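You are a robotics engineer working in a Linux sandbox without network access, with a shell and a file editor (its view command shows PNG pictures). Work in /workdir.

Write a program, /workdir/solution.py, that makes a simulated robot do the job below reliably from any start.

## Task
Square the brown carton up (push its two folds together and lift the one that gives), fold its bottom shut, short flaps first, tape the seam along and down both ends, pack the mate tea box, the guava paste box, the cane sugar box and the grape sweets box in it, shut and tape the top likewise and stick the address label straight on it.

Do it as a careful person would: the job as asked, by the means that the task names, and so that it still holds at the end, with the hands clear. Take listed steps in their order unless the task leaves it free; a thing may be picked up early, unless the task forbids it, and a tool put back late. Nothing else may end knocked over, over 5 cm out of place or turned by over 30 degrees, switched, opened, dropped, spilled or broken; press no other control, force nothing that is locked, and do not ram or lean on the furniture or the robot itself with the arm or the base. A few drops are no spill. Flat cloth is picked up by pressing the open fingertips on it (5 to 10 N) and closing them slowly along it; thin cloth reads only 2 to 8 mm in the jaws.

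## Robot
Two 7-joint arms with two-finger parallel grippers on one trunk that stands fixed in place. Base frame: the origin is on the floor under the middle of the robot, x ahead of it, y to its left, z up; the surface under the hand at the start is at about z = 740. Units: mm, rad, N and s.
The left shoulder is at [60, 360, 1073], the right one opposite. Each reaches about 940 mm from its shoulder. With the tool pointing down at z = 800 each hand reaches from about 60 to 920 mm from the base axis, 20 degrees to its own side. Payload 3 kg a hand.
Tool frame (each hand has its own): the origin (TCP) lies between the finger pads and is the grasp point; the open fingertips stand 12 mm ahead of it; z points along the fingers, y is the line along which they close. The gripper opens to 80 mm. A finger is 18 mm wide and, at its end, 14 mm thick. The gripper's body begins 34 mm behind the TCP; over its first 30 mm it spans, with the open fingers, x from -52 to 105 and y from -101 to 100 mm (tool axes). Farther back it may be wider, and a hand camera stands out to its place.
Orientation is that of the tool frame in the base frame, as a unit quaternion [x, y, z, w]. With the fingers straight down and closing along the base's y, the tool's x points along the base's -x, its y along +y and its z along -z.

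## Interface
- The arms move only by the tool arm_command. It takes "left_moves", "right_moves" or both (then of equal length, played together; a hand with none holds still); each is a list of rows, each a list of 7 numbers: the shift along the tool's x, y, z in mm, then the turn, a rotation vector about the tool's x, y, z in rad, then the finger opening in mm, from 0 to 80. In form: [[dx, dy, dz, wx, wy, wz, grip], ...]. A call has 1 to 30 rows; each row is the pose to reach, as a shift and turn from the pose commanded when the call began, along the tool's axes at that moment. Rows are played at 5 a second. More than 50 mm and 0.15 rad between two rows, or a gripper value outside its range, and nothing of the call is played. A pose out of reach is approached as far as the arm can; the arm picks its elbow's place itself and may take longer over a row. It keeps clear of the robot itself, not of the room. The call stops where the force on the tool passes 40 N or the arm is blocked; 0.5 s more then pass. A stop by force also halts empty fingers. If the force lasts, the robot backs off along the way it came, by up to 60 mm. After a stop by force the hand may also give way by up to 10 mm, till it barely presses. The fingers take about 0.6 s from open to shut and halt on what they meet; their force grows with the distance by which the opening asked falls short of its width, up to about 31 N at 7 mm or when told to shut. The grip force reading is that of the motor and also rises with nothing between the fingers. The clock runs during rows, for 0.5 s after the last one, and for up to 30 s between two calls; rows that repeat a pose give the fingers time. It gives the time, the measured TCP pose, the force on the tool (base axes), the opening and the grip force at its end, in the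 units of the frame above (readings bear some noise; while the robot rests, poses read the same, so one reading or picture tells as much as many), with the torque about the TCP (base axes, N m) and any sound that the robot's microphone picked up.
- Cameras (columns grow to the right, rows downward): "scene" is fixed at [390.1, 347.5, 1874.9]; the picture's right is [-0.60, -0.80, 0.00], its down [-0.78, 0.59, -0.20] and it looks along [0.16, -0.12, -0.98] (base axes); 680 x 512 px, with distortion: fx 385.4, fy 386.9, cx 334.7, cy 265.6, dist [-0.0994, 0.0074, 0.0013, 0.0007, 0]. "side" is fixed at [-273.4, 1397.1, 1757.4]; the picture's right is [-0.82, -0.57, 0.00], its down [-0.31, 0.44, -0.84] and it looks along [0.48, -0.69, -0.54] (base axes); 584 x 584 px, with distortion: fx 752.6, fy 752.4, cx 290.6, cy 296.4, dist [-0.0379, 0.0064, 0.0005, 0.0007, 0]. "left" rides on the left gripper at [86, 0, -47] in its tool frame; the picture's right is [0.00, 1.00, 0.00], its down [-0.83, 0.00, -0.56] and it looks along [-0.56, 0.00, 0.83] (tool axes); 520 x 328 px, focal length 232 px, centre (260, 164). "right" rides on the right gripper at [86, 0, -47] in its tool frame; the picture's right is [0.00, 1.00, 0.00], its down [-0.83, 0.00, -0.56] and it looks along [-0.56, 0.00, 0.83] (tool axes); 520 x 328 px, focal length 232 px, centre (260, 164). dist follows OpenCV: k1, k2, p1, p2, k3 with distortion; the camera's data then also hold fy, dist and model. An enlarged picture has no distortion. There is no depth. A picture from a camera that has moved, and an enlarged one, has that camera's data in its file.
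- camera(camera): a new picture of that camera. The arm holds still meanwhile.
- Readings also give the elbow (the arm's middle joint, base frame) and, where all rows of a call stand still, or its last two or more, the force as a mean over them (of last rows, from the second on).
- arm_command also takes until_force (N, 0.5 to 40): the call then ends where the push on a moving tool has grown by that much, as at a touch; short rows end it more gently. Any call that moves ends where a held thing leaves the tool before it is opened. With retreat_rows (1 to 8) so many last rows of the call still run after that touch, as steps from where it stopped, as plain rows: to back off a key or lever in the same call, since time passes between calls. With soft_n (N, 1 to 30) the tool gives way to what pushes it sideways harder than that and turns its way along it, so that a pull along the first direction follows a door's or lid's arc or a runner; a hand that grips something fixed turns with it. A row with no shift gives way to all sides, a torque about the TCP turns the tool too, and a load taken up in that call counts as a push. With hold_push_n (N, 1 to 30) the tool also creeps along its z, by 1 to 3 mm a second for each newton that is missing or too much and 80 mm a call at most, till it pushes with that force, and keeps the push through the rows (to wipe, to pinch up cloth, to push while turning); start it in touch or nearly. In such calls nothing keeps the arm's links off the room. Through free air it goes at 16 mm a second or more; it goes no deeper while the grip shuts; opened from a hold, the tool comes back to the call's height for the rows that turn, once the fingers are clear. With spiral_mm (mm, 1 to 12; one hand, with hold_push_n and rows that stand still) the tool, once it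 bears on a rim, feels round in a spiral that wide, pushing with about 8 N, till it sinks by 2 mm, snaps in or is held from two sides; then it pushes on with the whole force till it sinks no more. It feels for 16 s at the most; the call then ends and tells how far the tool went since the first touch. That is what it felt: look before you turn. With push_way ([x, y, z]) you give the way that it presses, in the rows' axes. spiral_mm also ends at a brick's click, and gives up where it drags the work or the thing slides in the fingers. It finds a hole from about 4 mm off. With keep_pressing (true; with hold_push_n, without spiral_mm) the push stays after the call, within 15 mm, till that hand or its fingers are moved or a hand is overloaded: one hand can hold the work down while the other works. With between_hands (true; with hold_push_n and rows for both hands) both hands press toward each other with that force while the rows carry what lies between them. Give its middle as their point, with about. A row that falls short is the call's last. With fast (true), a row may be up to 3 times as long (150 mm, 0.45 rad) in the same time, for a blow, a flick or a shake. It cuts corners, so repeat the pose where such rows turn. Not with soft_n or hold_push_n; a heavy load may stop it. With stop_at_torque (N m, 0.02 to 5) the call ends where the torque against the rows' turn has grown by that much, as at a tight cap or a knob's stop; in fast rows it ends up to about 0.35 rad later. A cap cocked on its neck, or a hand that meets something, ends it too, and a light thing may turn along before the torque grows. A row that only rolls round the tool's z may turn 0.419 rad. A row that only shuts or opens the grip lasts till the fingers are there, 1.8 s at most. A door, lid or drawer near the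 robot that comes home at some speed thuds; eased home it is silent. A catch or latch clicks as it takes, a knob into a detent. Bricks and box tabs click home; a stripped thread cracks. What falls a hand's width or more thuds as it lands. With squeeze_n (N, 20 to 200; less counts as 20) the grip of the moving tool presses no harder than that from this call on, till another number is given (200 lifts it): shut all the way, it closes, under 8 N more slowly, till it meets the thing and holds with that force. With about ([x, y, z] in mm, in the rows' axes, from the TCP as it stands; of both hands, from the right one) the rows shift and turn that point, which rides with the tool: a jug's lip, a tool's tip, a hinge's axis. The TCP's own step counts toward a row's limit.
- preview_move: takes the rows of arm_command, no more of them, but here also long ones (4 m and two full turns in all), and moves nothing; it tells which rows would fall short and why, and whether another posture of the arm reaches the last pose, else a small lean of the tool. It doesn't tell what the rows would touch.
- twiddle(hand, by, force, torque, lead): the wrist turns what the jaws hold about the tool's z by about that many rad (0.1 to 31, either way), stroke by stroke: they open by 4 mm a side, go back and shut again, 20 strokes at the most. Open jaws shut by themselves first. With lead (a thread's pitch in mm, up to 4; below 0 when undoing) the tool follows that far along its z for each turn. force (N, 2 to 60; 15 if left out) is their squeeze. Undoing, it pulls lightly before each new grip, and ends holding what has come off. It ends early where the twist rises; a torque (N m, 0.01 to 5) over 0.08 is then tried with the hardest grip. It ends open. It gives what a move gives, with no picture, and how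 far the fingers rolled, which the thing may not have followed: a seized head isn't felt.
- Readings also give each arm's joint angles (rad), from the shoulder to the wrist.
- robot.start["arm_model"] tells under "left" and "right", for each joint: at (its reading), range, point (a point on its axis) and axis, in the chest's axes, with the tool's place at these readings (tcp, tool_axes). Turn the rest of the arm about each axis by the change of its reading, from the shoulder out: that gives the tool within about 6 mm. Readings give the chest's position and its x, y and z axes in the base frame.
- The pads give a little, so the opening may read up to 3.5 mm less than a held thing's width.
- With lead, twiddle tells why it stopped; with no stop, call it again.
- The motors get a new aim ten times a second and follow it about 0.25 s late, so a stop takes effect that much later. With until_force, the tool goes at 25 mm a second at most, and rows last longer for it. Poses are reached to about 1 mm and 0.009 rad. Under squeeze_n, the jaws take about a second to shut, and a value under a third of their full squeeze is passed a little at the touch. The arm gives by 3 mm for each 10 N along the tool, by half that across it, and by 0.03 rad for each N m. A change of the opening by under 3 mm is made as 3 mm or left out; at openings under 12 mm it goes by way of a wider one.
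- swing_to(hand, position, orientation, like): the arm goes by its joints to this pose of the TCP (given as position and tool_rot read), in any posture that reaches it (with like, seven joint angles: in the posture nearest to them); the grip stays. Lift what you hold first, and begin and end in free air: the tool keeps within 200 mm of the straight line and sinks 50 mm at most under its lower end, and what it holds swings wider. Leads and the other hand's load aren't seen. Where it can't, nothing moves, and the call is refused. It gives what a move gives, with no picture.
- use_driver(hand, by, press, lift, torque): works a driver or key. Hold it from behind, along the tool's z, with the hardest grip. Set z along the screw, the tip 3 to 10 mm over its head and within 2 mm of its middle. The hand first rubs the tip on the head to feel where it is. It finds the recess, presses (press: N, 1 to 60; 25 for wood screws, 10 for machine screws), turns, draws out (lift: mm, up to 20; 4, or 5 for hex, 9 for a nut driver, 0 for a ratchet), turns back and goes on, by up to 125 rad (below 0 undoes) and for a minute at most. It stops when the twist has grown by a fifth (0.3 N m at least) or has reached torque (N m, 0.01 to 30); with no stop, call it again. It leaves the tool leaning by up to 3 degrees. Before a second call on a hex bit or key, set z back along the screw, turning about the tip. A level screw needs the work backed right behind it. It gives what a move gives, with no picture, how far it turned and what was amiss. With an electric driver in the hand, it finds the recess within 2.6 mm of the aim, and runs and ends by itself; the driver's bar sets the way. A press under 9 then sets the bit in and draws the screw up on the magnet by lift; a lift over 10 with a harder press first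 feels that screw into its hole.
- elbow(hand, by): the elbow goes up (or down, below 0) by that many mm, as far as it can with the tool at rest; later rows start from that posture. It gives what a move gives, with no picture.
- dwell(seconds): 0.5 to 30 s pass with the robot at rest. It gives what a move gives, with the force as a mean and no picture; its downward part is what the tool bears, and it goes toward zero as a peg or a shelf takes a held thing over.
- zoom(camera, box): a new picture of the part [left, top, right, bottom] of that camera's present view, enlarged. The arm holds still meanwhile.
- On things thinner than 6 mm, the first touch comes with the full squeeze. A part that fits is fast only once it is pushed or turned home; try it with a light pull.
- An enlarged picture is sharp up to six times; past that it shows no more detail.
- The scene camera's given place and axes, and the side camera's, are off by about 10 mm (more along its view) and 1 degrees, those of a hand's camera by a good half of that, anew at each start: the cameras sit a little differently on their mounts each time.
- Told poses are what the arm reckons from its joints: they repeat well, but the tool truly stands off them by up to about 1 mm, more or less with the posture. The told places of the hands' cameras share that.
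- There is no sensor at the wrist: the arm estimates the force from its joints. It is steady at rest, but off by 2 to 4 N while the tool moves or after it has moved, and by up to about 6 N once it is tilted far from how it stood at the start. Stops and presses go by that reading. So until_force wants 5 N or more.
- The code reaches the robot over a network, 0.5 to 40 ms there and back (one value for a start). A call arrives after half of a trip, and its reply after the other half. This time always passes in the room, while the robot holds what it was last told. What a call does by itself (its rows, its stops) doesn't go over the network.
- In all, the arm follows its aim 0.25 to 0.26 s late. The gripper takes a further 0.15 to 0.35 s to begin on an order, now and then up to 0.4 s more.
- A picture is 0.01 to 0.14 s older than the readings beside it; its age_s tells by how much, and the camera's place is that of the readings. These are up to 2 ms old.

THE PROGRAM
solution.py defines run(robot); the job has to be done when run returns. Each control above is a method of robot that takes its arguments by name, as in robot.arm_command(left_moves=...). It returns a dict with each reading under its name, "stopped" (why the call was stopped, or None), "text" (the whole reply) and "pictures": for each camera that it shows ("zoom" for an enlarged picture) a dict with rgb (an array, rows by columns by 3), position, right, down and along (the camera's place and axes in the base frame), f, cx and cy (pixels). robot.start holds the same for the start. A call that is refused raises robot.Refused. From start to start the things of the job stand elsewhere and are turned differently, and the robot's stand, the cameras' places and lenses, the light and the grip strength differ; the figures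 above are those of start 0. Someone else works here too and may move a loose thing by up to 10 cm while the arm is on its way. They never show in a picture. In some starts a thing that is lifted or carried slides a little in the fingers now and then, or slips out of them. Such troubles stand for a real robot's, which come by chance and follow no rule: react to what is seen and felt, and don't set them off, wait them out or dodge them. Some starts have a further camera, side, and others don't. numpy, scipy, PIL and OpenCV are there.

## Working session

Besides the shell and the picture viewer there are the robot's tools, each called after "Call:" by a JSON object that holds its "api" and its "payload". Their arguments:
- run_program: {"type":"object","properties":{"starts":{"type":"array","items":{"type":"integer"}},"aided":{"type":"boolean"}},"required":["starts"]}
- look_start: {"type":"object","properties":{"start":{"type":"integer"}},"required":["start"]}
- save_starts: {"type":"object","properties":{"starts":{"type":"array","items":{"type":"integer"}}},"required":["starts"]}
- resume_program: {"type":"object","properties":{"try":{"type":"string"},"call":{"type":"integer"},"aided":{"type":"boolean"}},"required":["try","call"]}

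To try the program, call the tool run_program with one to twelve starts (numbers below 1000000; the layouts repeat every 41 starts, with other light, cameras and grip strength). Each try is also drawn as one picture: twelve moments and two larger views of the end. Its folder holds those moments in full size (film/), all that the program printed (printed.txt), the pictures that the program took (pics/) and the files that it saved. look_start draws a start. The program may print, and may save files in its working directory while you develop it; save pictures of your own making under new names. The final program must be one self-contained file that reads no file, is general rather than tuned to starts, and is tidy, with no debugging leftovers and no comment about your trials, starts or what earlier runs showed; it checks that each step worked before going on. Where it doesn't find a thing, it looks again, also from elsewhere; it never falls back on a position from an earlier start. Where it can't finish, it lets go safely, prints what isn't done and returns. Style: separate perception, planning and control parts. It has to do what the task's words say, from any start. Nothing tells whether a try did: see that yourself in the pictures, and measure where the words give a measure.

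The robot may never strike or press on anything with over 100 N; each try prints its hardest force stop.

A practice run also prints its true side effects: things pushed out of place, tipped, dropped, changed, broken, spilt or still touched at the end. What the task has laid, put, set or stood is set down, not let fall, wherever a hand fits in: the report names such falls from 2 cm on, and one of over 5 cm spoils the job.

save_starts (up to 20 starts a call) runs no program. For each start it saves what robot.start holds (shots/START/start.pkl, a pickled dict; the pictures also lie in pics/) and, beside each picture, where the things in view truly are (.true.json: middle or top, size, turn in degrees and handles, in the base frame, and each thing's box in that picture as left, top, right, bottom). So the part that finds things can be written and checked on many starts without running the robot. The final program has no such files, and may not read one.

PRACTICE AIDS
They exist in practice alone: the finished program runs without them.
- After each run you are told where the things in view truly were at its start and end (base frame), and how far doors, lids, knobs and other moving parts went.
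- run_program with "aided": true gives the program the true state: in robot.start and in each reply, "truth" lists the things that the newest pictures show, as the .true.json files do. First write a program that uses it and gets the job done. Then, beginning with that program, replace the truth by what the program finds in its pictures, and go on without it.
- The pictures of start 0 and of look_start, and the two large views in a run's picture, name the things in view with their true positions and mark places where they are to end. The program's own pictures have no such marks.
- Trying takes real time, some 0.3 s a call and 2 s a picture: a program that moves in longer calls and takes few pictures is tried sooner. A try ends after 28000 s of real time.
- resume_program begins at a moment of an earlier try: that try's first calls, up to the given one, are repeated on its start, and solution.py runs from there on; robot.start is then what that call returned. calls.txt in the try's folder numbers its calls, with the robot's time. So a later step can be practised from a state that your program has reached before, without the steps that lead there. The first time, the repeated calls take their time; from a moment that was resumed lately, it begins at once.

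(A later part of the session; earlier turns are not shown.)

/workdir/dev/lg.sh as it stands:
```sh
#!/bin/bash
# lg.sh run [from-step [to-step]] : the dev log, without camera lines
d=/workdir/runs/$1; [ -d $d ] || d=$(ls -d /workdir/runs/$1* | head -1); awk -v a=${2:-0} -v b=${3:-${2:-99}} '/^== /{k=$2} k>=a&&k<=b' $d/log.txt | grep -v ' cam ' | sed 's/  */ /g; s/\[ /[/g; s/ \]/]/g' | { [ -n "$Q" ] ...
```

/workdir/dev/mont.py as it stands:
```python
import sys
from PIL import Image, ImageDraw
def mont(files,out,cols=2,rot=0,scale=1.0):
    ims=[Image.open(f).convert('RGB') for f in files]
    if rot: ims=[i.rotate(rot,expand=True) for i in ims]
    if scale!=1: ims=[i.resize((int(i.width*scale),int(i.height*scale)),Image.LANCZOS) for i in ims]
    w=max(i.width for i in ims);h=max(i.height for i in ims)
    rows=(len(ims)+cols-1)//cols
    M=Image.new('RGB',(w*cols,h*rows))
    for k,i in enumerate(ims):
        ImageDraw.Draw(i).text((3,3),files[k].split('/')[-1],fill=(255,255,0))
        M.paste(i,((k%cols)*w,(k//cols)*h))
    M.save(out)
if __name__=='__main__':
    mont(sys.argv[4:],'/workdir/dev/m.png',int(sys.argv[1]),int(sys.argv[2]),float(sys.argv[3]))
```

```bash
cd /workdir; cat src/32_finders.py; python3 dev/mont.py 1 0 1.5 runs/063_start6/v481_white.jpg runs/063_start6/v487_white.jpg; grep -h "locate white.*address" runs/063_*/log.txt | head -30
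```

```text
def locate(views, colour, shape, z, guess, reaches=(8, 6, 4, 3, 2)):
    """Fit a shape that lies level at a known height; returns its pose and the fit."""
    found = fit(views, colour, lambda v: placed(planar(*v, z), shape), guess[:3], (10, 10, 6), reaches)
    return planar(*found.values, z), found


def around(pose, radius):
    return pose[:2, 3, None] + vec(-radius, radius)


def place_of(pose):
    return vec(*pose[:2, 3], yaw_of(pose))


def find_box(views, name):
    """The pose of a box that lies on its large face, or None."""
    colour, size = BOXES[name]
    guess = search(views, colour, TABLE + size[2], [block(size)], range(0, 180, 6))
    pose, found = locate(views, 'other', [block(size)], TABLE + size[2] / 2, guess)
    return pose if guess[3] > 0.25 and found.support > 0.45 else None


def shows_inside(views, name, carton):
    """Whether a box's colour is to be seen in the carton."""
    inside = grid(range(-70, 71, 4), range(-105, 106, 4), [TABLE + 70])
    return share_of(views, BOXES[name][0], carry(carton.ground, inside)) > 0.025


def find_box_inside(views, name, carton, floors):
    """The pose of a box that lies flat in the carton at one of some heights, or None."""
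    colour, size = BOXES[name]
    fits = []
    for floor in floors:
        guess = search(views, colour, floor + size[2], [block(size)], range(0, 180, 6), around(carton.frame, 160))
        fits.append(locate(views, colour, [block(size)], floor + size[2] / 2, guess))
    pose, found = max(fits, key=lambda pair: pair[1].support)
    return pose if found.support > 0.45 else None


def find_gun(views):
    z = TABLE + GUN_HEIGHT / 2
    guess = search(views, 'red', z + 22, gun_red_shape(), range(0, 360, 5))
    pose, found = locate(views, 'red', gun_red_shape(), z, guess)
    return pose if guess[3] > 0.4 and found.support > 0.6 else None


def gun_sag(view, tool):
    """By how many degrees the gun has turned between the fingers, as the hand's own camera shows it."""
    def handle(values):
        return placed(tool @ frame(turn(Y, values[0]), (0, *values[1:])) @ inverse(GUN_GRIP), gun_red_shape()[:1])

    found = fit([view], 'red', handle, (0, 0, 0), (5, 2, 3), (24, 14, 8, 5, 3))
    return found.values[0] if found.support > 0.3 else np.inf


def is_taped(views, carton):
    """Whether the tape, which is redder than the board, runs along the seam and down both ends."""
    def redder(views, ys, zs):
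        def redness(xs):
            return np.median([view.sample(view.chroma[..., 0], carry(carton.ground, grid(xs, ys, zs))) for view in views])
        return bool(views) and min(redness([-12, -8]), redness([8, 12])) > redness([-52, -46, 46, 52]) + 0.06

    seam = [redder(views, range(y, y + 40, 5), [carton.crease + 2]) for y in range(-100, 100, 40)]
    ends = [redder([view for view in views if end * (inverse(carton.ground) @ view.pose)[1, 3] > 180],
                     [end * HALF_LONG], carton.crease - np.arange(12, 36, 3)) for end in (1, -1)]
    return all(seam + ends)


def find_label_on(views, carton):
    """The pose of a label on the carton's top, or None."""
    z, shape = carton.crease + 2, [block(LABEL)]
    guess = search(views, 'white', z, shape, range(0, 180, 6), around(carton.frame, 140))
    pose, found = locate(views, 'white', shape, z, guess)
    on_top = np.all(np.abs((inverse(carton.ground) @ pose)[:2, 3]) < (HALF_SHORT, HALF_LONG))
    return pose if on_top and guess[3] > 0.3 and found.support > 0.4 else None


def find_label(views):
    """The label is white with a dark feeder round it, but for the end that hangs over."""
    z, shape = TABLE + LABEL_HEIGHT, [block(LABEL)]
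    guess = search(views, 'white', z, shape, range(0, 180, 6))
    pose, found = locate(views, 'white', shape, z, guess)
    if guess[3] < 0.45 or found.support < 0.6:
        return None
    ends = [pose, pose @ planar(0, 0, 180)]
    feeder = grid(range(64, 82, 4), range(-48, 49, 8), [0])
    return max(ends, key=lambda end: share_of(views, 'other', carry(end, feeder)))


def share_of(views, colour, points):
    """The share of all sightings of some points that show a colour."""
    clear = [view.sample(view.clear, points) for view in views]
    match = sum(np.sum(view.sample(view.tint(colour), points) * seen) for view, seen in zip(views, clear))
    return match / max(np.sum(clear), 1)


def fit_carton(views, guess, reaches=(14, 10, 6, 4, 3, 2)):
    """Adjust a carton's place, skew and flaps to the views; returns it and the fit."""
    flat = guess.skew == FLAT

    def carton_of(values):
        if flat:
            return guess.moved(*values)
        carton = replace(guess.moved(*values[:3]), skew=guess.skew + values[3], flaps=tuple(guess.flaps + values[4:]))
        if not guess.standing:
            carton.frame[2, 3] = TABLE + SHORT / 2 * cos(carton.skew) + BOARD
        return carton

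    slack = (15, 15, 8) if flat else (15, 15, 8, 0.2 if guess.other_flaps == SHUT else 5, 6, 6, 6, 6)
    found = fit(views, 'brown', lambda values: carton_of(values).shape(), np.zeros(len(slack)), slack, reaches)
    return carton_of(found.values), found


def searched_carton(views, guess):
    """A carton moved to where its footprint best covers the brown in the views."""
    points = carry(inverse(guess.ground), outline(guess.shape(), 2))
    points = points[points[:, 2] < TABLE + 15]
    footprint = span(*zip(points.min(0), points.max(0)))
    x, y, yaw, _ = search(views, 'brown', TABLE + 5, [footprint], yaw_of(guess.ground) + np.arange(-88, 89, 4))
    return guess.moved(*(vec(x, y, yaw) - place_of(guess.ground)))


def find_carton(views, *guesses):
    """The carton in one of the states that are expected, where it is expected or anywhere else; or None."""
    fits = []
    for guess in itertools.chain(guesses, (searched_carton(views, guess) for guess in guesses)):
        fits.append(fit_carton(views, guess))
        if fits[-1][1].support > 0.7:
            break
    carton, found = max(fits, key=lambda pair: pair[1].support)
    return carton if found.support > 0.5 else None


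def find_flat_carton(views):
    """The slots between the upper layer's flaps tell which way round the flat carton lies."""
    carton = find_carton(views, lying_carton(600, 0, 0, FLAT))
    if carton is None:
        return None

    def slot_darkness(candidate):
        strip = grid([*range(-128, -68, 4), *range(72, 132, 4)], np.arange(-7, 8) + (LONG - SHORT) / 2, [TABLE + 11])
        points = carry(candidate.ground, strip)
        strips = [view.sample(view.brightness, points).reshape(-1, 15) for view in views
                  if view.sample(view.clear, points).min() > 0.99]
        return sum(np.mean(np.median(strip, 1) - strip.min(1)) for strip in strips)

    return fit_carton(views, max(carton, carton.moved(0, 0, 180), key=slot_darkness), (4, 3, 2))[0]


def map_table(views, known, cell):
    """The table's top as a mask, and the height of whatever stands on it besides the known shapes.

    An unknown thing is taken to rise away from the robot, up to a height in keeping with its width.
    """
    def mask_of(shape, margin):
        mask = np.zeros(blue.shape, np.uint8)
        for prism in shape:
            spots = np.round((prism[..., 1::-1].reshape(-1, 2) - AREA[::-1, 0]) / cell).astype(np.int32)
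            cv2.fillConvexPoly(mask, cv2.convexHull(spots), 1)
        return cv2.dilate(mask, np.ones((2 * margin + 1,) * 2, np.uint8))

    match, seen = overhead(views, 'table', TABLE, cell)
    blue = cv2.morphologyEx((match > np.maximum(0.7, 0.2 * seen)).astype(np.uint8), cv2.MORPH_OPEN, np.ones((3, 3)))
    blue = cv2.morphologyEx(blue, cv2.MORPH_CLOSE, np.ones((3, 3)))
    _, parts, stats, _ = cv2.connectedComponentsWithStats(blue)
    large = (stats[parts, cv2.CC_STAT_AREA] > 300) & (blue > 0)
    top = cv2.fillConvexPoly(np.zeros_like(blue), cv2.convexHull(cv2.findNonZero(large.astype(np.uint8))), 1)
    unknown = cv2.morphologyEx(top & (1 - blue) & (1 - mask_of(known, 2)), cv2.MORPH_OPEN, np.ones((5, 5)))
    _, parts, stats, _ = cv2.connectedComponentsWithStats(unknown)
    depth = np.zeros(blue.shape)
    for row in range(1, len(depth)):
        depth[row] = (depth[row - 1] + cell) * unknown[row]
    return top, np.minimum(1.45 * depth + 10, np.minimum(0.7 * cell * stats[parts, cv2.CC_STAT_WIDTH], 275)) * unknown


   locate white [ 611.2 -552.9   23.6] score 0.92 sup 0.95/1481 address label err[2.2 0.1] -0.4
   locate white [ 610.3 -553.3   23.9] score 0.92 sup 1.00/397 address label err[ 1.3 -0.3] -0.1
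   locate white [ 608.9 -553.8   24. ] score 0.00 sup 0.80/560 address label err[-0.1 -0.8] 0.0
   locate white [538.4   3.4  88.7] score 0.93 sup 1.00/680 address label err[-0.6  0.4] 0.7
   locate white [538.5   3.5  88.8] score 0.93 sup 1.00/680 address label err[-0.5  0.5] 0.8
   locate white [ 657.9 -493.7  152. ] score 0.87 sup 0.95/1659 address label err[-0.1 -0.7] -0.0
   locate white [ 658.5 -493.7  152. ] score 0.83 sup 1.00/370 address label err[ 0.5 -0.7] -0.0
   locate white [ 657.5 -493.   -27.8] score 0.00 sup 0.97/669 address label err[-0.5  0. ] 0.2
   locate white [545.3  -8.6  86.7] score 0.89 sup 1.00/677 address label err[ 0.3 -0.6] -0.3
   locate white [545.5  -8.6  86.7] score 0.89 sup 1.00/674 address label err[ 0.5 -0.6] -0.3
   locate white [ 657.8 -549.8  158.8] score 0.89 sup 0.97/1480 address label err[2.8 1.2] -0.2
   locate white [ 770.1 -413.4   17.2] score 0.87 sup 0.94/1650 address label err[ 0.1 -0.4] 0.2
   locate white [ 770.  -413.4   17.3] score 0.86 sup 1.00/387 address label err[ 0.  -0.4] 0.3
   locate white [ 769.2 -413.6   17.1] score 0.00 sup 1.00/713 address label err[-0.8 -0.6] 0.1
   locate white [620.1  55.4  93.2] score 0.84 sup 1.00/690 address label err[ 0.1 -0.6] 0.2
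   locate white [620.   55.3  93.5] score 0.84 sup 1.00/690 address label err[ 0.  -0.7] 0.5
   locate white [ 604.1 -333.1    4.3] score 0.87 sup 0.96/1933 address label err[ 0.1 -0.1] 0.3
   locate white [ 603.7 -333.3    4.4] score 0.87 sup 1.00/380 address label err[-0.3 -0.3] 0.4
   locate white [ 603.1 -330.8    3.9] score 0.00 sup 0.96/686 address label err[-0.9  2.2] -0.1
   locate white [511.7  62.   94.9] score 0.90 sup 1.00/680 address label err[0.7 0. ] -0.1
   locate white [512.   61.9  94.8] score 0.90 sup 1.00/680 address label err[ 1.  -0.1] -0.2
   locate white [ 502.6 -375.5   -3.2] score 0.84 sup 0.89/1648 address label err[-0.4 -0.5] -0.2
   locate white [ 502.6 -375.8   -3.2] score 0.89 sup 1.00/386 address label err[-0.4 -0.8] -0.2
   locate white [ 502.1 -375.7   -3.4] score 0.00 sup 0.96/645 address label err[-0.9 -0.7] -0.4
   locate white [538.5  62.6  94.8] score 0.91 sup 0.88/602 address label err[-0.5  3.6] -0.2
   locate white [538.3  62.7  94.8] score 0.90 sup 0.80/550 address label err[-0.7  3.7] -0.2
   locate white [ 610.4 -446.1   -2.6] score 0.82 sup 0.94/1750 address label err[ 0.4 -1.1] 0.4
   locate white [ 610.6 -446.1   -2.4] score 0.82 sup 0.98/374 address label err[ 0.6 -1.1] 0.6
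   locate white [ 609.9 -445.7  177.3] score 0.00 sup 0.83/576 address label err[-0.1 -0.7] 0.3
   locate white [ 610.3 -446.3   -2.6] score 0.81 sup 1.00/386 address label err[ 0.3 -1.3] 0.4
```

View /workdir/dev/m.png

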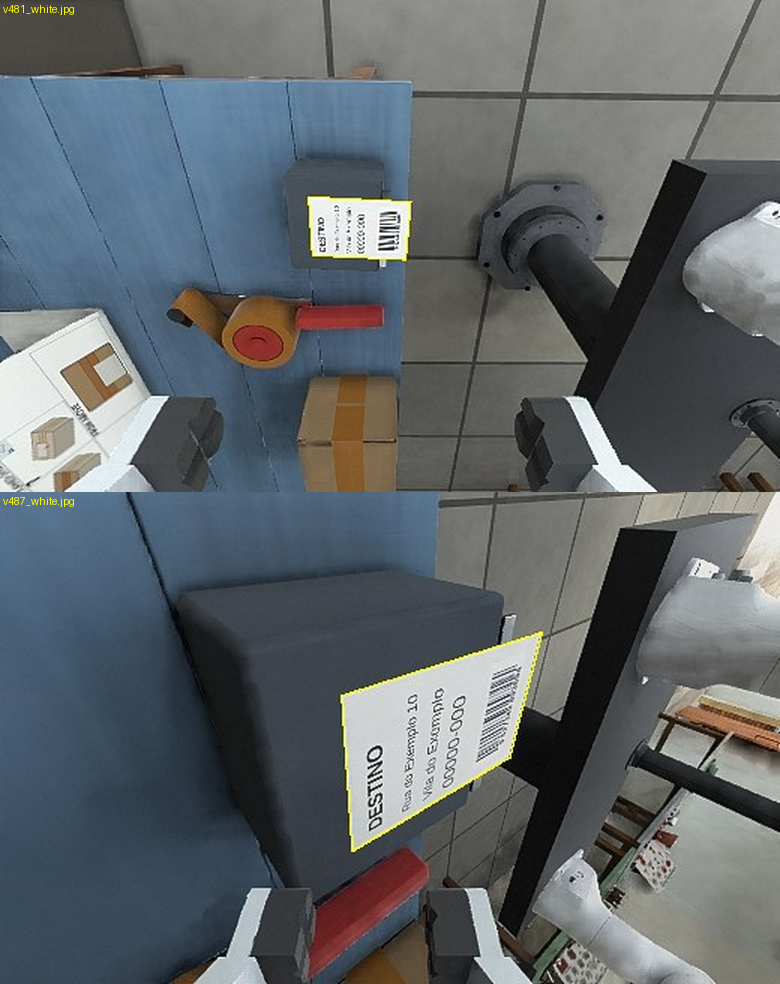

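```bash
cd /workdir; for r in runs/063_*; do echo "== $r"; W=330 dev/lg.sh $(basename $r)/ 9 9 | grep -E "reach_down|put_in/grip|inside mate" | sed 's/ t90 w.*rb=9[0-9]//' | cut -c1-200; done; python3 dev/mont.py 1 0 1.0 runs/063_start6/v218_carton.jpg
```

```text
== runs/063_start10
#234 385s put_in/reach_down L[557 -25 808] F[0.1 -1.4 -1.1] w55 | C[652 -2 802] y-92 
#235 387s put_in/reach_down L[560 -28 803] F[0.1 -1.5 -0.7] w55 | C[653 -2 802] y-92 stopped in row 8 (left hand): the arm was blocked (hand on something outside); the commanded pose is now the measur
#236 389s put_in/grip L[561 -28 804] F[0.1 -1.2 1.3] w62 | C[653 -2 802] y-92 
 inside mate tea box {'green': '0.012', 'red': '0.007', 'yellow': '0.327', 'purple': '0.000'} [('mate', [-7, -81, 766], -1, 0)]
== runs/063_start13
#233 390s put_in/reach_down L[560 -26 807] F[-0.7 -0.5 -0.6] w55 | C[655 -5 802] y-92 
#234 393s put_in/reach_down L[560 -26 794] F[-0.9 -0.4 0.1] w55 | C[653 -4 802] y-92 stopped in row 9 (left hand): the force on the tool changed by as much as was asked; the commanded pose now lies on
#235 394s put_in/grip L[560 -26 794] F[-1.5 -0.2 1.1] w62 | C[653 -4 802] y-92 
 inside mate tea box {'green': '0.009', 'red': '0.013', 'yellow': '0.253', 'purple': '0.000'} [('mate', [-9, -71, 766], -2, 0)]
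== runs/063_start2
#299 451s put_in/reach_down L[562 -12 807] F[-1.5 -1.3 -0.4] w55 | C[656 13 802] y-90 
#300 453s put_in/reach_down L[562 -12 794] F[-0.6 -0.8 -0.8] w55 | C[654 13 802] y-90 stopped in row 9 (left hand): the force on the tool changed by as much as was asked; the commanded pose now lies o
#301 455s put_in/grip L[562 -12 794] F[-1.1 -0.4 -0.3] w62 | C[654 13 802] y-90 
 inside mate tea box {'green': '0.018', 'red': '0.017', 'yellow': '0.330', 'purple': '0.000'} [('mate', [-10, -75, 766], -2, 0)]
== runs/063_start26
#233 390s put_in/reach_down L[638 32 808] F[-0.5 0.6 -1.6] w55 | C[730 66 802] y-85 
#234 393s put_in/reach_down L[642 30 800] F[-0.6 1.5 -1.3] w55 | C[730 66 802] y-86 t89 w91 bb=90 bt=-54 fb=90 ft=-53 lb=91 rb=92 stopped in row 10 (left hand): the arm was blocked (hand on something 
#235 395s put_in/grip L[642 30 799] F[-0.6 1.2 -0.2] w62 | C[730 66 802] y-86 
 inside mate tea box {'green': '0.047', 'red': '0.007', 'yellow': '0.228', 'purple': '0.000'} [('mate', [-4, -76, 766], -1, 0)]
== runs/063_start27
#271 431s put_in/reach_down L[533 32 807] F[0.3 0.6 -0.2] w55 | C[625 66 802] y-86 
#272 434s put_in/reach_down L[534 32 793] F[0.5 -0.6 -0.9] w55 | C[623 65 802] y-86 stopped in row 10 (left hand): the force on the tool changed by as much as was asked; the commanded pose now lies on
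#273 436s put_in/grip L[533 32 793] F[-0.1 -0.4 0.3] w62 | C[622 65 802] y-86 
 inside mate tea box {'green': '0.009', 'red': '0.014', 'yellow': '0.340', 'purple': '0.000'} [('mate', [-8, -81, 766], -2, 0)]
== runs/063_start36
#246 393s put_in/reach_down L[561 31 807] F[-1.5 1.4 -0.7] w55 | C[654 64 802] y-85 
#247 396s put_in/reach_down L[562 32 792] F[-1. 0.2 -0.9] w55 | C[651 64 802] y-85 stopped in row 10 (left hand): the force on the tool changed by as much as was asked; the commanded pose now lies on 
#248 397s put_in/grip L[561 31 792] F[-2.6 0. -0.5] w62 | C[651 64 802] y-85 
 inside mate tea box {'green': '0.055', 'red': '0.008', 'yellow': '0.290', 'purple': '0.000'} [('mate', [-7, -79, 766], -3, 0)]
== runs/063_start6
#232 378s put_in/reach_down L[621 -11 810] F[0.4 0.2 -0.5] w55 | C[714 16 803] y-90 
#233 380s put_in/reach_down L[624 -12 810] F[-0.3 0.2 -2.] w55 | C[714 16 802] y-90 stopped in row 6 (left hand): the arm was blocked (hand on something outside); the commanded pose is now the measure
#234 382s put_in/grip L[625 -12 810] F[-0.8 -0.1 0.3] w62 | C[714 16 802] y-91 
 inside mate tea box {'green': '0.046', 'red': '0.001', 'yellow': '0.238', 'purple': '0.000'} [('mate', [-7, -76, 766], 0, 0)]
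== runs/063_start7
#272 436s put_in/reach_down L[553 -99 808] F[0.5 -0.4 -1.6] w55 | C[651 -90 802] y-101 
#273 438s put_in/reach_down L[555 -101 808] F[-0.1 0. -1.7] w55 | C[651 -90 802] y-101 stopped in row 6 (left hand): the force on the tool changed by as much as was asked; the commanded pose now lies 
#274 440s put_in/grip L[556 -101 808] F[-0.1 0. -0.6] w62 | C[651 -90 802] y-101 
 inside mate tea box {'green': '0.031', 'red': '0.004', 'yellow': '0.305', 'purple': '0.000'} [('mate', [-8, -79, 766], -2, 0)]
```

```bash
cd /workdir; for r in runs/063_*; do echo "== $r"; grep -E "SETBACK|stopped in|heard: (crack|thud|snap)|out of reach|fell short|REFUSED" $r/log.txt | grep -v "changed by as much" | grep -v preview | sed 's/  */ /g; s/ t[0-9]* w[0-9]* \([a-z][a-z]=-*[0-9]* \)*/ /; s/ q\[[^]]*\]//g' | cut -c1-260; done
```

```text
== runs/063_start10
#155 249s lay_tape/roll R[ 578 30 1186] F[ 0.4 -0.3 -2.8] w22 | C[501 4 876] y-93 GUN droop -2 dx -1 dz -1 f24 heard: snap
#235 387s put_in/reach_down L[560 -28 803] F[ 0.1 -1.5 -0.7] w55 | C[653 -2 802] y-92 stopped in row 8 (left hand): the arm was blocked (hand on something outside); the commanded pose is now the measured one
 SETBACK the guava paste box seems to have been moved
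#448 718s lay_tape/roll R[ 575 30 1110] F[-0.2 -1.7 -2.9] w22 | C[652 -4 802] y-92 GUN droop -1 dx -1 dz -0 f23 heard: snap
== runs/063_start13
#29 28s square/push_folds L[491 127 753] F[0.6 0.9 0.6] w30 R[ 631 -239 754] F[-0.5 1.5 0.2] w30 | C[534 14 742] y-69 stopped in row 3 (left hand): the force on the tool passed its limit at 40 N (the readings are from after the stop); the commanded pose is now
#153 253s lay_tape/roll R[ 579 27 1186] F[-2.4 5.3 2.9] w22 | C[503 1 876] y-93 GUN droop -1 dx -1 dz -1 f41 heard: snap
#271 451s put_in/reach_down L[560 -2 807] F[ 0.9 -0.3 -1.6] w52 | C[653 -13 802] y-92 left hand out of reach, approached as far as the arm can: row 25 (row 25: joint 1, 2 at its end (1 is at the shoulder); short by 5.0 mm and 0.017 rad)
#272 452s on_setback/retreat L[560 -1 802] F[ 1.1 0.1 -1.3] w52 | C[653 -13 802] y-92 left hand out of reach, approached as far as the arm can: row 2 (row 2: joint 1 at its end (1 is at the shoulder); short by 5.0 mm and 0.017 rad)
 SETBACK the left hand fell short of its aim
#274 456s stand_back/rise L[ 535 17 1130] F[ 0.1 -0.9 -1.8] w52 | C[653 -13 802] y-92 left hand out of reach, approached as far as the arm can: row 7 (row 7: joint 1 at its end (1 is at the shoulder); short by 6.0 mm and 0.0 rad)
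#287 REFUSED swing_to it found no way there; nothing moved
#504 841s lay_tape/roll R[ 577 17 1112] F[-3.5 4.1 3.2] w22 | C[656 -20 802] y-93 GUN droop -2 dx 0 dz -2 f39 heard: snap
== runs/063_start2
#33 31s square/push_folds L[469 156 754] F[-1. -1.6 -0.5] w30 R[ 610 -219 755] F[-2. -0.2 -0.6] w30 | C[546 50 742] y-70 stopped in row 9 (left hand): the force on the tool passed its limit at 40 N (the readings are from after the stop); the commanded pose is 
 SETBACK stopped in row 9 (left hand): the force on the tool passed its limit at 40 N (the readings are from after the stop); the commanded pose is now the measured one
#55 51s square/push_folds L[502 168 754] F[ 0.4 -1.4 1.5] w30 R[ 643 -207 754] F[-2.2 0.1 0.8] w30 | C[546 50 742] y-70 stopped in row 9 (left hand): the force on the tool passed its limit at 40 N (the readings are from after the stop); the commanded pose is n
 SETBACK stopped in row 9 (left hand): the force on the tool passed its limit at 40 N (the readings are from after the stop); the commanded pose is now the measured one
 SETBACK the carton seems to have been moved
#220 316s lay_tape/roll R[ 581 47 1186] F[ 0.7 5.2 -5.5] w22 | C[504 18 876] y-92 GUN droop -3 dx -2 dz -1 f20 heard: snap
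 SETBACK the cane sugar box seems to have been moved
== runs/063_start26
#153 252s lay_tape/roll R[ 649 90 1185] F[-2.7 3.5 -7.1] w22 | C[576 54 876] y-87 GUN droop -1 dx -0 dz 0 f44 heard: snap
#234 393s put_in/reach_down L[642 30 800] F[-0.6 1.5 -1.3] w55 | C[730 66 802] y-86 stopped in row 10 (left hand): the arm was blocked (hand on something outside); the commanded pose is now the measured one
#463 782s lay_tape/roll R[635 337 901] F[-1.5 4.1 -8.4] w22 | C[733 53 802] y-87 GUN droop -1 dx -0 dz -1 f44 right hand out of reach, approached as far as the arm can: row 3 (row 3: joint 2 at its end (1 is at the shoulder); short by 5.0 mm and 0.017 rad)
#468 796s lay_tape/roll R[ 651 81 1113] F[-1.1 5. -6.2] w22 | C[733 53 802] y-87 GUN droop -1 dx -1 dz 0 f44 heard: snap
#470 REFUSED swing_to it found no way there; nothing moved
#471 REFUSED swing_to it found no way there; nothing moved
 SETBACK the right arm finds no way to its work
== runs/063_start27
#42 45s square/push_folds L[801 203 756] F[ 1.3 0.5 -0.1] w30 R[410 114 753] F[-1.6 1.3 0.8] w30 | C[540 108 742] y13 stopped in row 9 (right hand): the force on the tool passed its limit at 40 N (the readings are from after the stop); the commanded pose is no
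 SETBACK stopped in row 9 (right hand): the force on the tool passed its limit at 40 N (the readings are from after the stop); the commanded pose is now the measured one
#192 294s lay_tape/roll R[ 544 90 1185] F[-0.4 7. -2.6] w22 | C[470 55 876] y-87 GUN droop -4 dx -0 dz -0 f24 heard: snap
#384 REFUSED swing_to it found no way there; nothing moved
#469 762s lay_tape/roll R[ 541 89 1112] F[-1.1 5.5 -4.2] w22 | C[623 66 802] y-85 GUN droop -3 dx 1 dz -0 f24 heard: snap
== runs/063_start36
#43 48s square/push_folds L[473 236 753] F[-0.6 0.7 -1.7] w30 R[ 564 -144 753] F[ 0.2 -1. 1.3] w30 | C[536 129 742] y-77 stopped in row 3 (left hand): the force on the tool passed its limit at 40 N (the readings are from after the stop); the commanded pose is 
#167 262s lay_tape/roll R[ 573 87 1185] F[-1.1 -2.1 -4.6] w22 | C[501 54 876] y-87 GUN droop -1 dx 0 dz 0 f31 heard: snap
#473 752s lay_tape/roll R[ 570 87 1112] F[-1.4 -1.2 -5.9] w22 | C[653 62 802] y-85 GUN droop -1 dx 1 dz 1 f30 heard: snap
== runs/063_start6
#153 243s lay_tape/roll R[ 636 43 1185] F[ 0. 0.3 -6.3] w22 | C[560 16 876] y-91 GUN droop -1 dx -1 dz 1 f25 heard: snap
#233 380s put_in/reach_down L[624 -12 810] F[-0.3 0.2 -2. ] w55 | C[714 16 802] y-90 stopped in row 6 (left hand): the arm was blocked (hand on something outside); the commanded pose is now the measured one
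 SETBACK the fingers do not get round the cane sugar box
#361 581s take_box/grip L[782 325 770] F[-0.5 2.7 0.7] w45 | C[712 10 802] y-90 heard: crack
#465 767s lay_tape/roll R[ 635 36 1112] F[ 0.3 -1. -7.7] w22 | C[714 8 802] y-90 GUN droop -1 dx -1 dz 0 f25 heard: snap
#489 807s label/peel_label R[ 671 -448 842] F[-0.9 0.8 1.6] w30 | C[714 8 802] y-90 stopped in row 9 (right hand): the force on the tool passed its limit at 42 N (the readings are from after the stop); the commanded pose is now the measured one
 SETBACK the label is not on the carton
 SETBACK the label is not on the carton
#578 945s label/peel_label R[ 669 -449 841] F[-0.9 0.1 1.2] w30 | C[714 8 802] y-90 stopped in row 9 (right hand): the force on the tool passed its limit at 41 N (the readings are from after the stop); the commanded pose is now the measured one
 SETBACK the label is not on the carton
== runs/063_start7
#102 141s fold_long_flaps/travel L[ 657 -38 1179] F[ 0. -0.4 -0.1] w80 R[ 474 -95 1178] F[ 1.9 1.4 -0.9] w80 | C[504 -56 876] y-103 stopped in row 14 (left hand): the arm was blocked (arm near the other arm); the commanded pose is now the measured one
 SETBACK stopped in row 14 (left hand): the arm was blocked (arm near the other arm); the commanded pose is now the measured one
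#103 142s _run_module_as_main/stand_back L[ 658 -37 1204] F[1. 0.4 0. ] w80 | C[504 -56 876] y-103 left hand out of reach, approached as far as the arm can: row 4 (row 4: the arm would meet the other arm; short by 7.0 mm and 0.0 rad)
#104 143s _run_module_as_main/stand_back R[ 474 -95 1186] F[ 1.1 0.1 -1. ] w80 | C[504 -56 876] y-103 right hand out of reach, approached as far as the arm can: row 2 (row 2: the arm would meet the other arm; short by 8.0 mm and 0.0 rad)
#191 299s lay_tape/roll R[ 582 -46 1186] F[-0.6 0.7 -8.3] w22 | C[503 -58 876] y-102 GUN droop -1 dx 1 dz 0 f29 heard: snap
#337 530s put_in/bring L[730 161 822] F[0.4 0.2 0.3] w25 | C[649 -91 802] y-101 stopped in row 1 (left hand): the held thing left the tool; the commanded pose is now the measured one
 SETBACK stopped in row 1 (left hand): the held thing left the tool; the commanded pose is now the measured one
#389 606s take_box/grip L[683 278 770] F[ 0. -0.3 0.7] w45 | C[649 -91 802] y-101 heard: crack
#390 608s pack/take_box L[683 277 813] F[-0.4 0.8 1.2] w32 | C[649 -91 802] y-101 stopped in row 4 (left hand): the held thing left the tool; the commanded pose is now the measured one
 SETBACK stopped in row 4 (left hand): the held thing left the tool; the commanded pose is now the measured one
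#514 829s lay_tape/roll R[ 576 -50 1111] F[ 0.1 0.4 -7.1] w22 | C[650 -92 802] y-101 GUN droop -1 dx 2 dz -0 f29 heard: snap
```

```bash
cd /workdir; ls shots/{6,7,10,26}/pics | grep png | tr '\n' ' '; cat src/20_shapes.py | sed -n 1,159p; for r in 6 7 10 26 13 2 27 36; do Q=1 W=300 dev/lg.sh 063_start$r/ 9 9 | grep -E "put_in/bring" | tail -1 | cut -c1-130; done
```

```text
000_left.png 000_right.png 000_scene.png 000_side.png 000_left.png 000_right.png 000_scene.png 000_side.png 000_left.png 000_right.png 000_scene.png 000_side.png 000_left.png 000_right.png 000_scene.png 000_side.png # ======================================================================== shapes
# A shape is a list of convex prisms, each an array of its lower and its upper ring of corners.

BOARD = 3.6                      # thickness of the carton's board
LONG, SHORT = 220.0, 150.0       # inner length and width of the carton
DEPTH = 121.0                    # between the creases of the long flaps
STEP = 4.0                       # the short flaps are creased this much deeper
FLAP = 76.0
HALF_LONG, HALF_SHORT = LONG / 2 + BOARD, SHORT / 2 + BOARD

BOXES = {                        # colour and size, in the order of packing
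    'mate tea box': ('green', (100.0, 56.0, 38.0)),
    'guava paste box': ('red', (95.0, 54.0, 34.0)),
    'cane sugar box': ('yellow', (90.0, 52.0, 30.0)),
    'grape sweets box': ('purple', (95.0, 50.0, 32.0)),
}

# The tape gun's frame: x from the middle of the handle toward the roller, y toward the roll.
GUN_HEIGHT = 58.0
GUN_ROLLER = vec(235, -33, 0)
GUN_ROLL = vec(129.5, 26, 0)
GUN_HANDLE_WIDTH = 22.0
GUN_GRIP = frame(pointing_down(180), (59, 0, 2))     # the tool on the handle

# The label's frame: x from its free end toward the feeder.
LABEL = (114.0, 76.0, 0.4)
LABEL_HEIGHT = 75.0

TIP = 10.0                       # from the tool's origin to the fingertips
FINGER = vec(18, 14)             # width and thickness at the tip


def block(size, centre=(0, 0, 0)):
    ring = vec((-1, -1, 0), (1, -1, 0), (1, 1, 0), (-1, 1, 0))
    return np.stack([ring - Z, ring + Z]) * np.asarray(size) / 2 + centre


def span(x, y, z):
    """A block between two limits along each axis."""
    limits = vec(x, y, z)
    return block(np.ptp(limits, axis=1), limits.mean(axis=1))


def drum(radius, height, centre, sides=16):
    angles = np.arange(sides) * 360 / sides
    ring = radius * np.c_[cos(angles), sin(angles), np.zeros(sides)]
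    return np.stack([ring - Z * height / 2, ring + Z * height / 2]) + centre


def placed(pose, shape):
    return [carry(pose, prism) for prism in shape]


def edge_points(prism, count):
    """Points along all edges of a prism, as an array of edges by points."""
    lower, upper = prism
    starts = np.concatenate([lower, upper, lower])
    ends = np.concatenate([np.roll(lower, 1, 0), np.roll(upper, 1, 0), upper])
    return starts[:, None] + (ends - starts)[:, None] * np.linspace(0, 1, count)[:, None]


def outline(shape, count=5):
    return np.concatenate([edge_points(prism, count).reshape(-1, 3) for prism in shape])


def gun_shape():
    return [span((-60, 70), (-11, 11), (-15, 15)), drum(55, 50, GUN_ROLL),
            span((70, 247), (-46, 0), (-GUN_HEIGHT / 2, GUN_HEIGHT / 2))]


def gun_red_shape():
    return [span((-60, 71), (-11, 11), (-14, 14)), drum(37, 1, GUN_ROLL + 27 * Z, 24)]


def feeder_shape():
    return [span((-34, 86), (-59, 59), (-LABEL_HEIGHT, 0)), block(LABEL)]


def own_shape(name):
    """The shape of a loose thing in its own frame."""
    return gun_shape() if name == 'gun' else feeder_shape() if name == 'label' else [block(BOXES[name][1])]


def finger_shape(opening):
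    """Both fingers, in the tool's frame."""
    inner = opening / 2
    prisms = []
    for side in (1, -1):
        ring = vec((-9, 0, 0), (9, 0, 0), (9, side, 0), (-9, side, 0))
        prisms.append(np.stack([ring * (1, 14, 1) + (0, side * inner, TIP),
                                ring * (1.2, 26, 1) + (0, side * inner, -34)]))
    return prisms


def hand_body_shape():
    """The gripper's body, its plug, its camera and the wrist, in the tool's frame."""
    return [span((-20, 20), (-102, 102), (-100, -34)), span((-55, -20), (-17, 17), (-88, -50)),
            span((20, 112), (-17, 17), (-90, -55)), drum(48, 150, (0, 0, -175), 8)]


@dataclass
class Carton:
    """The squared carton.

    Its frame lies in its middle, with y along the long walls and z toward the end being worked on.
    Flaps are listed for the sides +x, -x, +y and -y: 0 is in line with the wall, 90 is shut.
    """
    frame: np.ndarray
    skew: float = 0.0
    flaps: tuple = (0, 0, 0, 0)
    other_flaps: tuple = (0, 0, 0, 0)

    def shape(self):
        slant = vec(cos(self.skew), sin(self.skew), 0)
        sides = [(SHORT / 2 * slant, Y, LONG, DEPTH / 2), (-SHORT / 2 * slant, -Y, LONG, DEPTH / 2),
                 (LONG / 2 * Y, -slant, SHORT, DEPTH / 2 - STEP), (-LONG / 2 * Y, slant, SHORT, DEPTH / 2 - STEP)]
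        prisms = []
        for (middle, along, length, reach), flap, other in zip(sides, self.flaps, self.other_flaps):
            wall = frame(np.c_[np.cross(along, Z), along, Z], middle)
            prisms.append(carry(wall, span((0, BOARD), (-length / 2, length / 2), (-reach, reach))))
            for end, angle in ((1, flap), (-1, other)):
                hinge = wall @ frame(turn(Y, -end * angle), (BOARD / 2, 0, end * reach))
                prisms.append(carry(hinge, block((BOARD, length - 4, FLAP), (0, 0, end * FLAP / 2))))
        return placed(self.frame, prisms)

    def moved(self, dx, dy, yaw):
        pose = frame(turn(Z, yaw) @ self.frame[:3, :3], self.frame[:3, 3] + (dx, dy, 0))
        return replace(self, frame=pose)

    @property
    def standing(self):
        return self.frame[2, 2] > 0.7

    @property
    def ground(self):
        """A level frame on the floor under the carton, with y along the long walls."""
        return planar(*self.frame[:2, 3], azimuth(self.frame[:3, 1]) - 90)

    @property
    def crease(self):
        """For a standing carton: the height of the upper long flaps' creases."""
        return self.frame[2, 3] + DEPTH / 2


OPEN, SHUT = (0, 0, 0, 0), (90, 90, 90, 90)
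FLAT = -88.0                     # the skew of the flat carton


def standing_carton(x, y, yaw, shut_below, flaps=OPEN):
    height = TABLE + DEPTH / 2 + (BOARD / 2 if shut_below else FLAP)
    return Carton(planar(x, y, yaw, height), 0.0, flaps, SHUT if shut_below else OPEN)


def lying_carton(x, y, yaw, skew=0.0, shut_behind=False):
    """The carton on a long wall; `yaw` is the way from the worked end to the other one."""
    pose = planar(x, y, yaw, TABLE + SHORT / 2 * cos(skew) + BOARD) @ frame(turn(Y, -90))
    return Carton(pose, skew, OPEN, SHUT if shut_behind else OPEN)


#230 371s put_in/bring L[620 15 1013] F[0.4 -1.3 -0.5] w55 q[-0. 0.9 0.9 1.2 -0.3 1.7 0.7] | C[714 16 802] y-90 t90 w89 bb=90 bt=-
#232 378s put_in/bring L[557 0 1013] F[0.2 -0.7 -0.8] w55 q[-0. 0.6 0.8 1.5 -0.1 1.6 0.7] | C[652 -2 802] y-92 t90 w90 bb=90 bt=-5
#231 384s put_in/bring L[636 57 1013] F[-0.2 0. -1.1] w55 q[0.1 0.7 0.5 1.2 -0.1 1.6 0.6] | C[730 66 802] y-85 t90 w91 bb=90 bt=-5
#231 384s put_in/bring L[560 -1 1013] F[0.2 -0.3 -0.9] w55 q[0.9 0.6 -0.4 1.4 0.4 1.6 0.4] | C[655 -5 802] y-92 t90 w91 bb=90 bt=-
#297 444s put_in/bring L[562 13 1013] F[-0.1 0.5 0.2] w55 q[-1.9 -0.8 2.1 1.5 0.8 1.8 0.2] | C[656 13 802] y-90 t90 w90 bb=90 bt=-
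#269 424s put_in/bring L[531 57 1012] F[0. 0. -0.8] w55 q[0.3 0.3 0.2 1.8 0.2 1.4 0.5] | C[625 66 802] y-86 t90 w90 bb=90 bt=-54 f
#244 386s put_in/bring L[559 57 1013] F[-0.1 0.3 0.1] w55 q[-1.8 -0.7 2. 1.6 0.7 1.7 0.2] | C[654 64 802] y-85 t90 w90 bb=90 bt=-5
```

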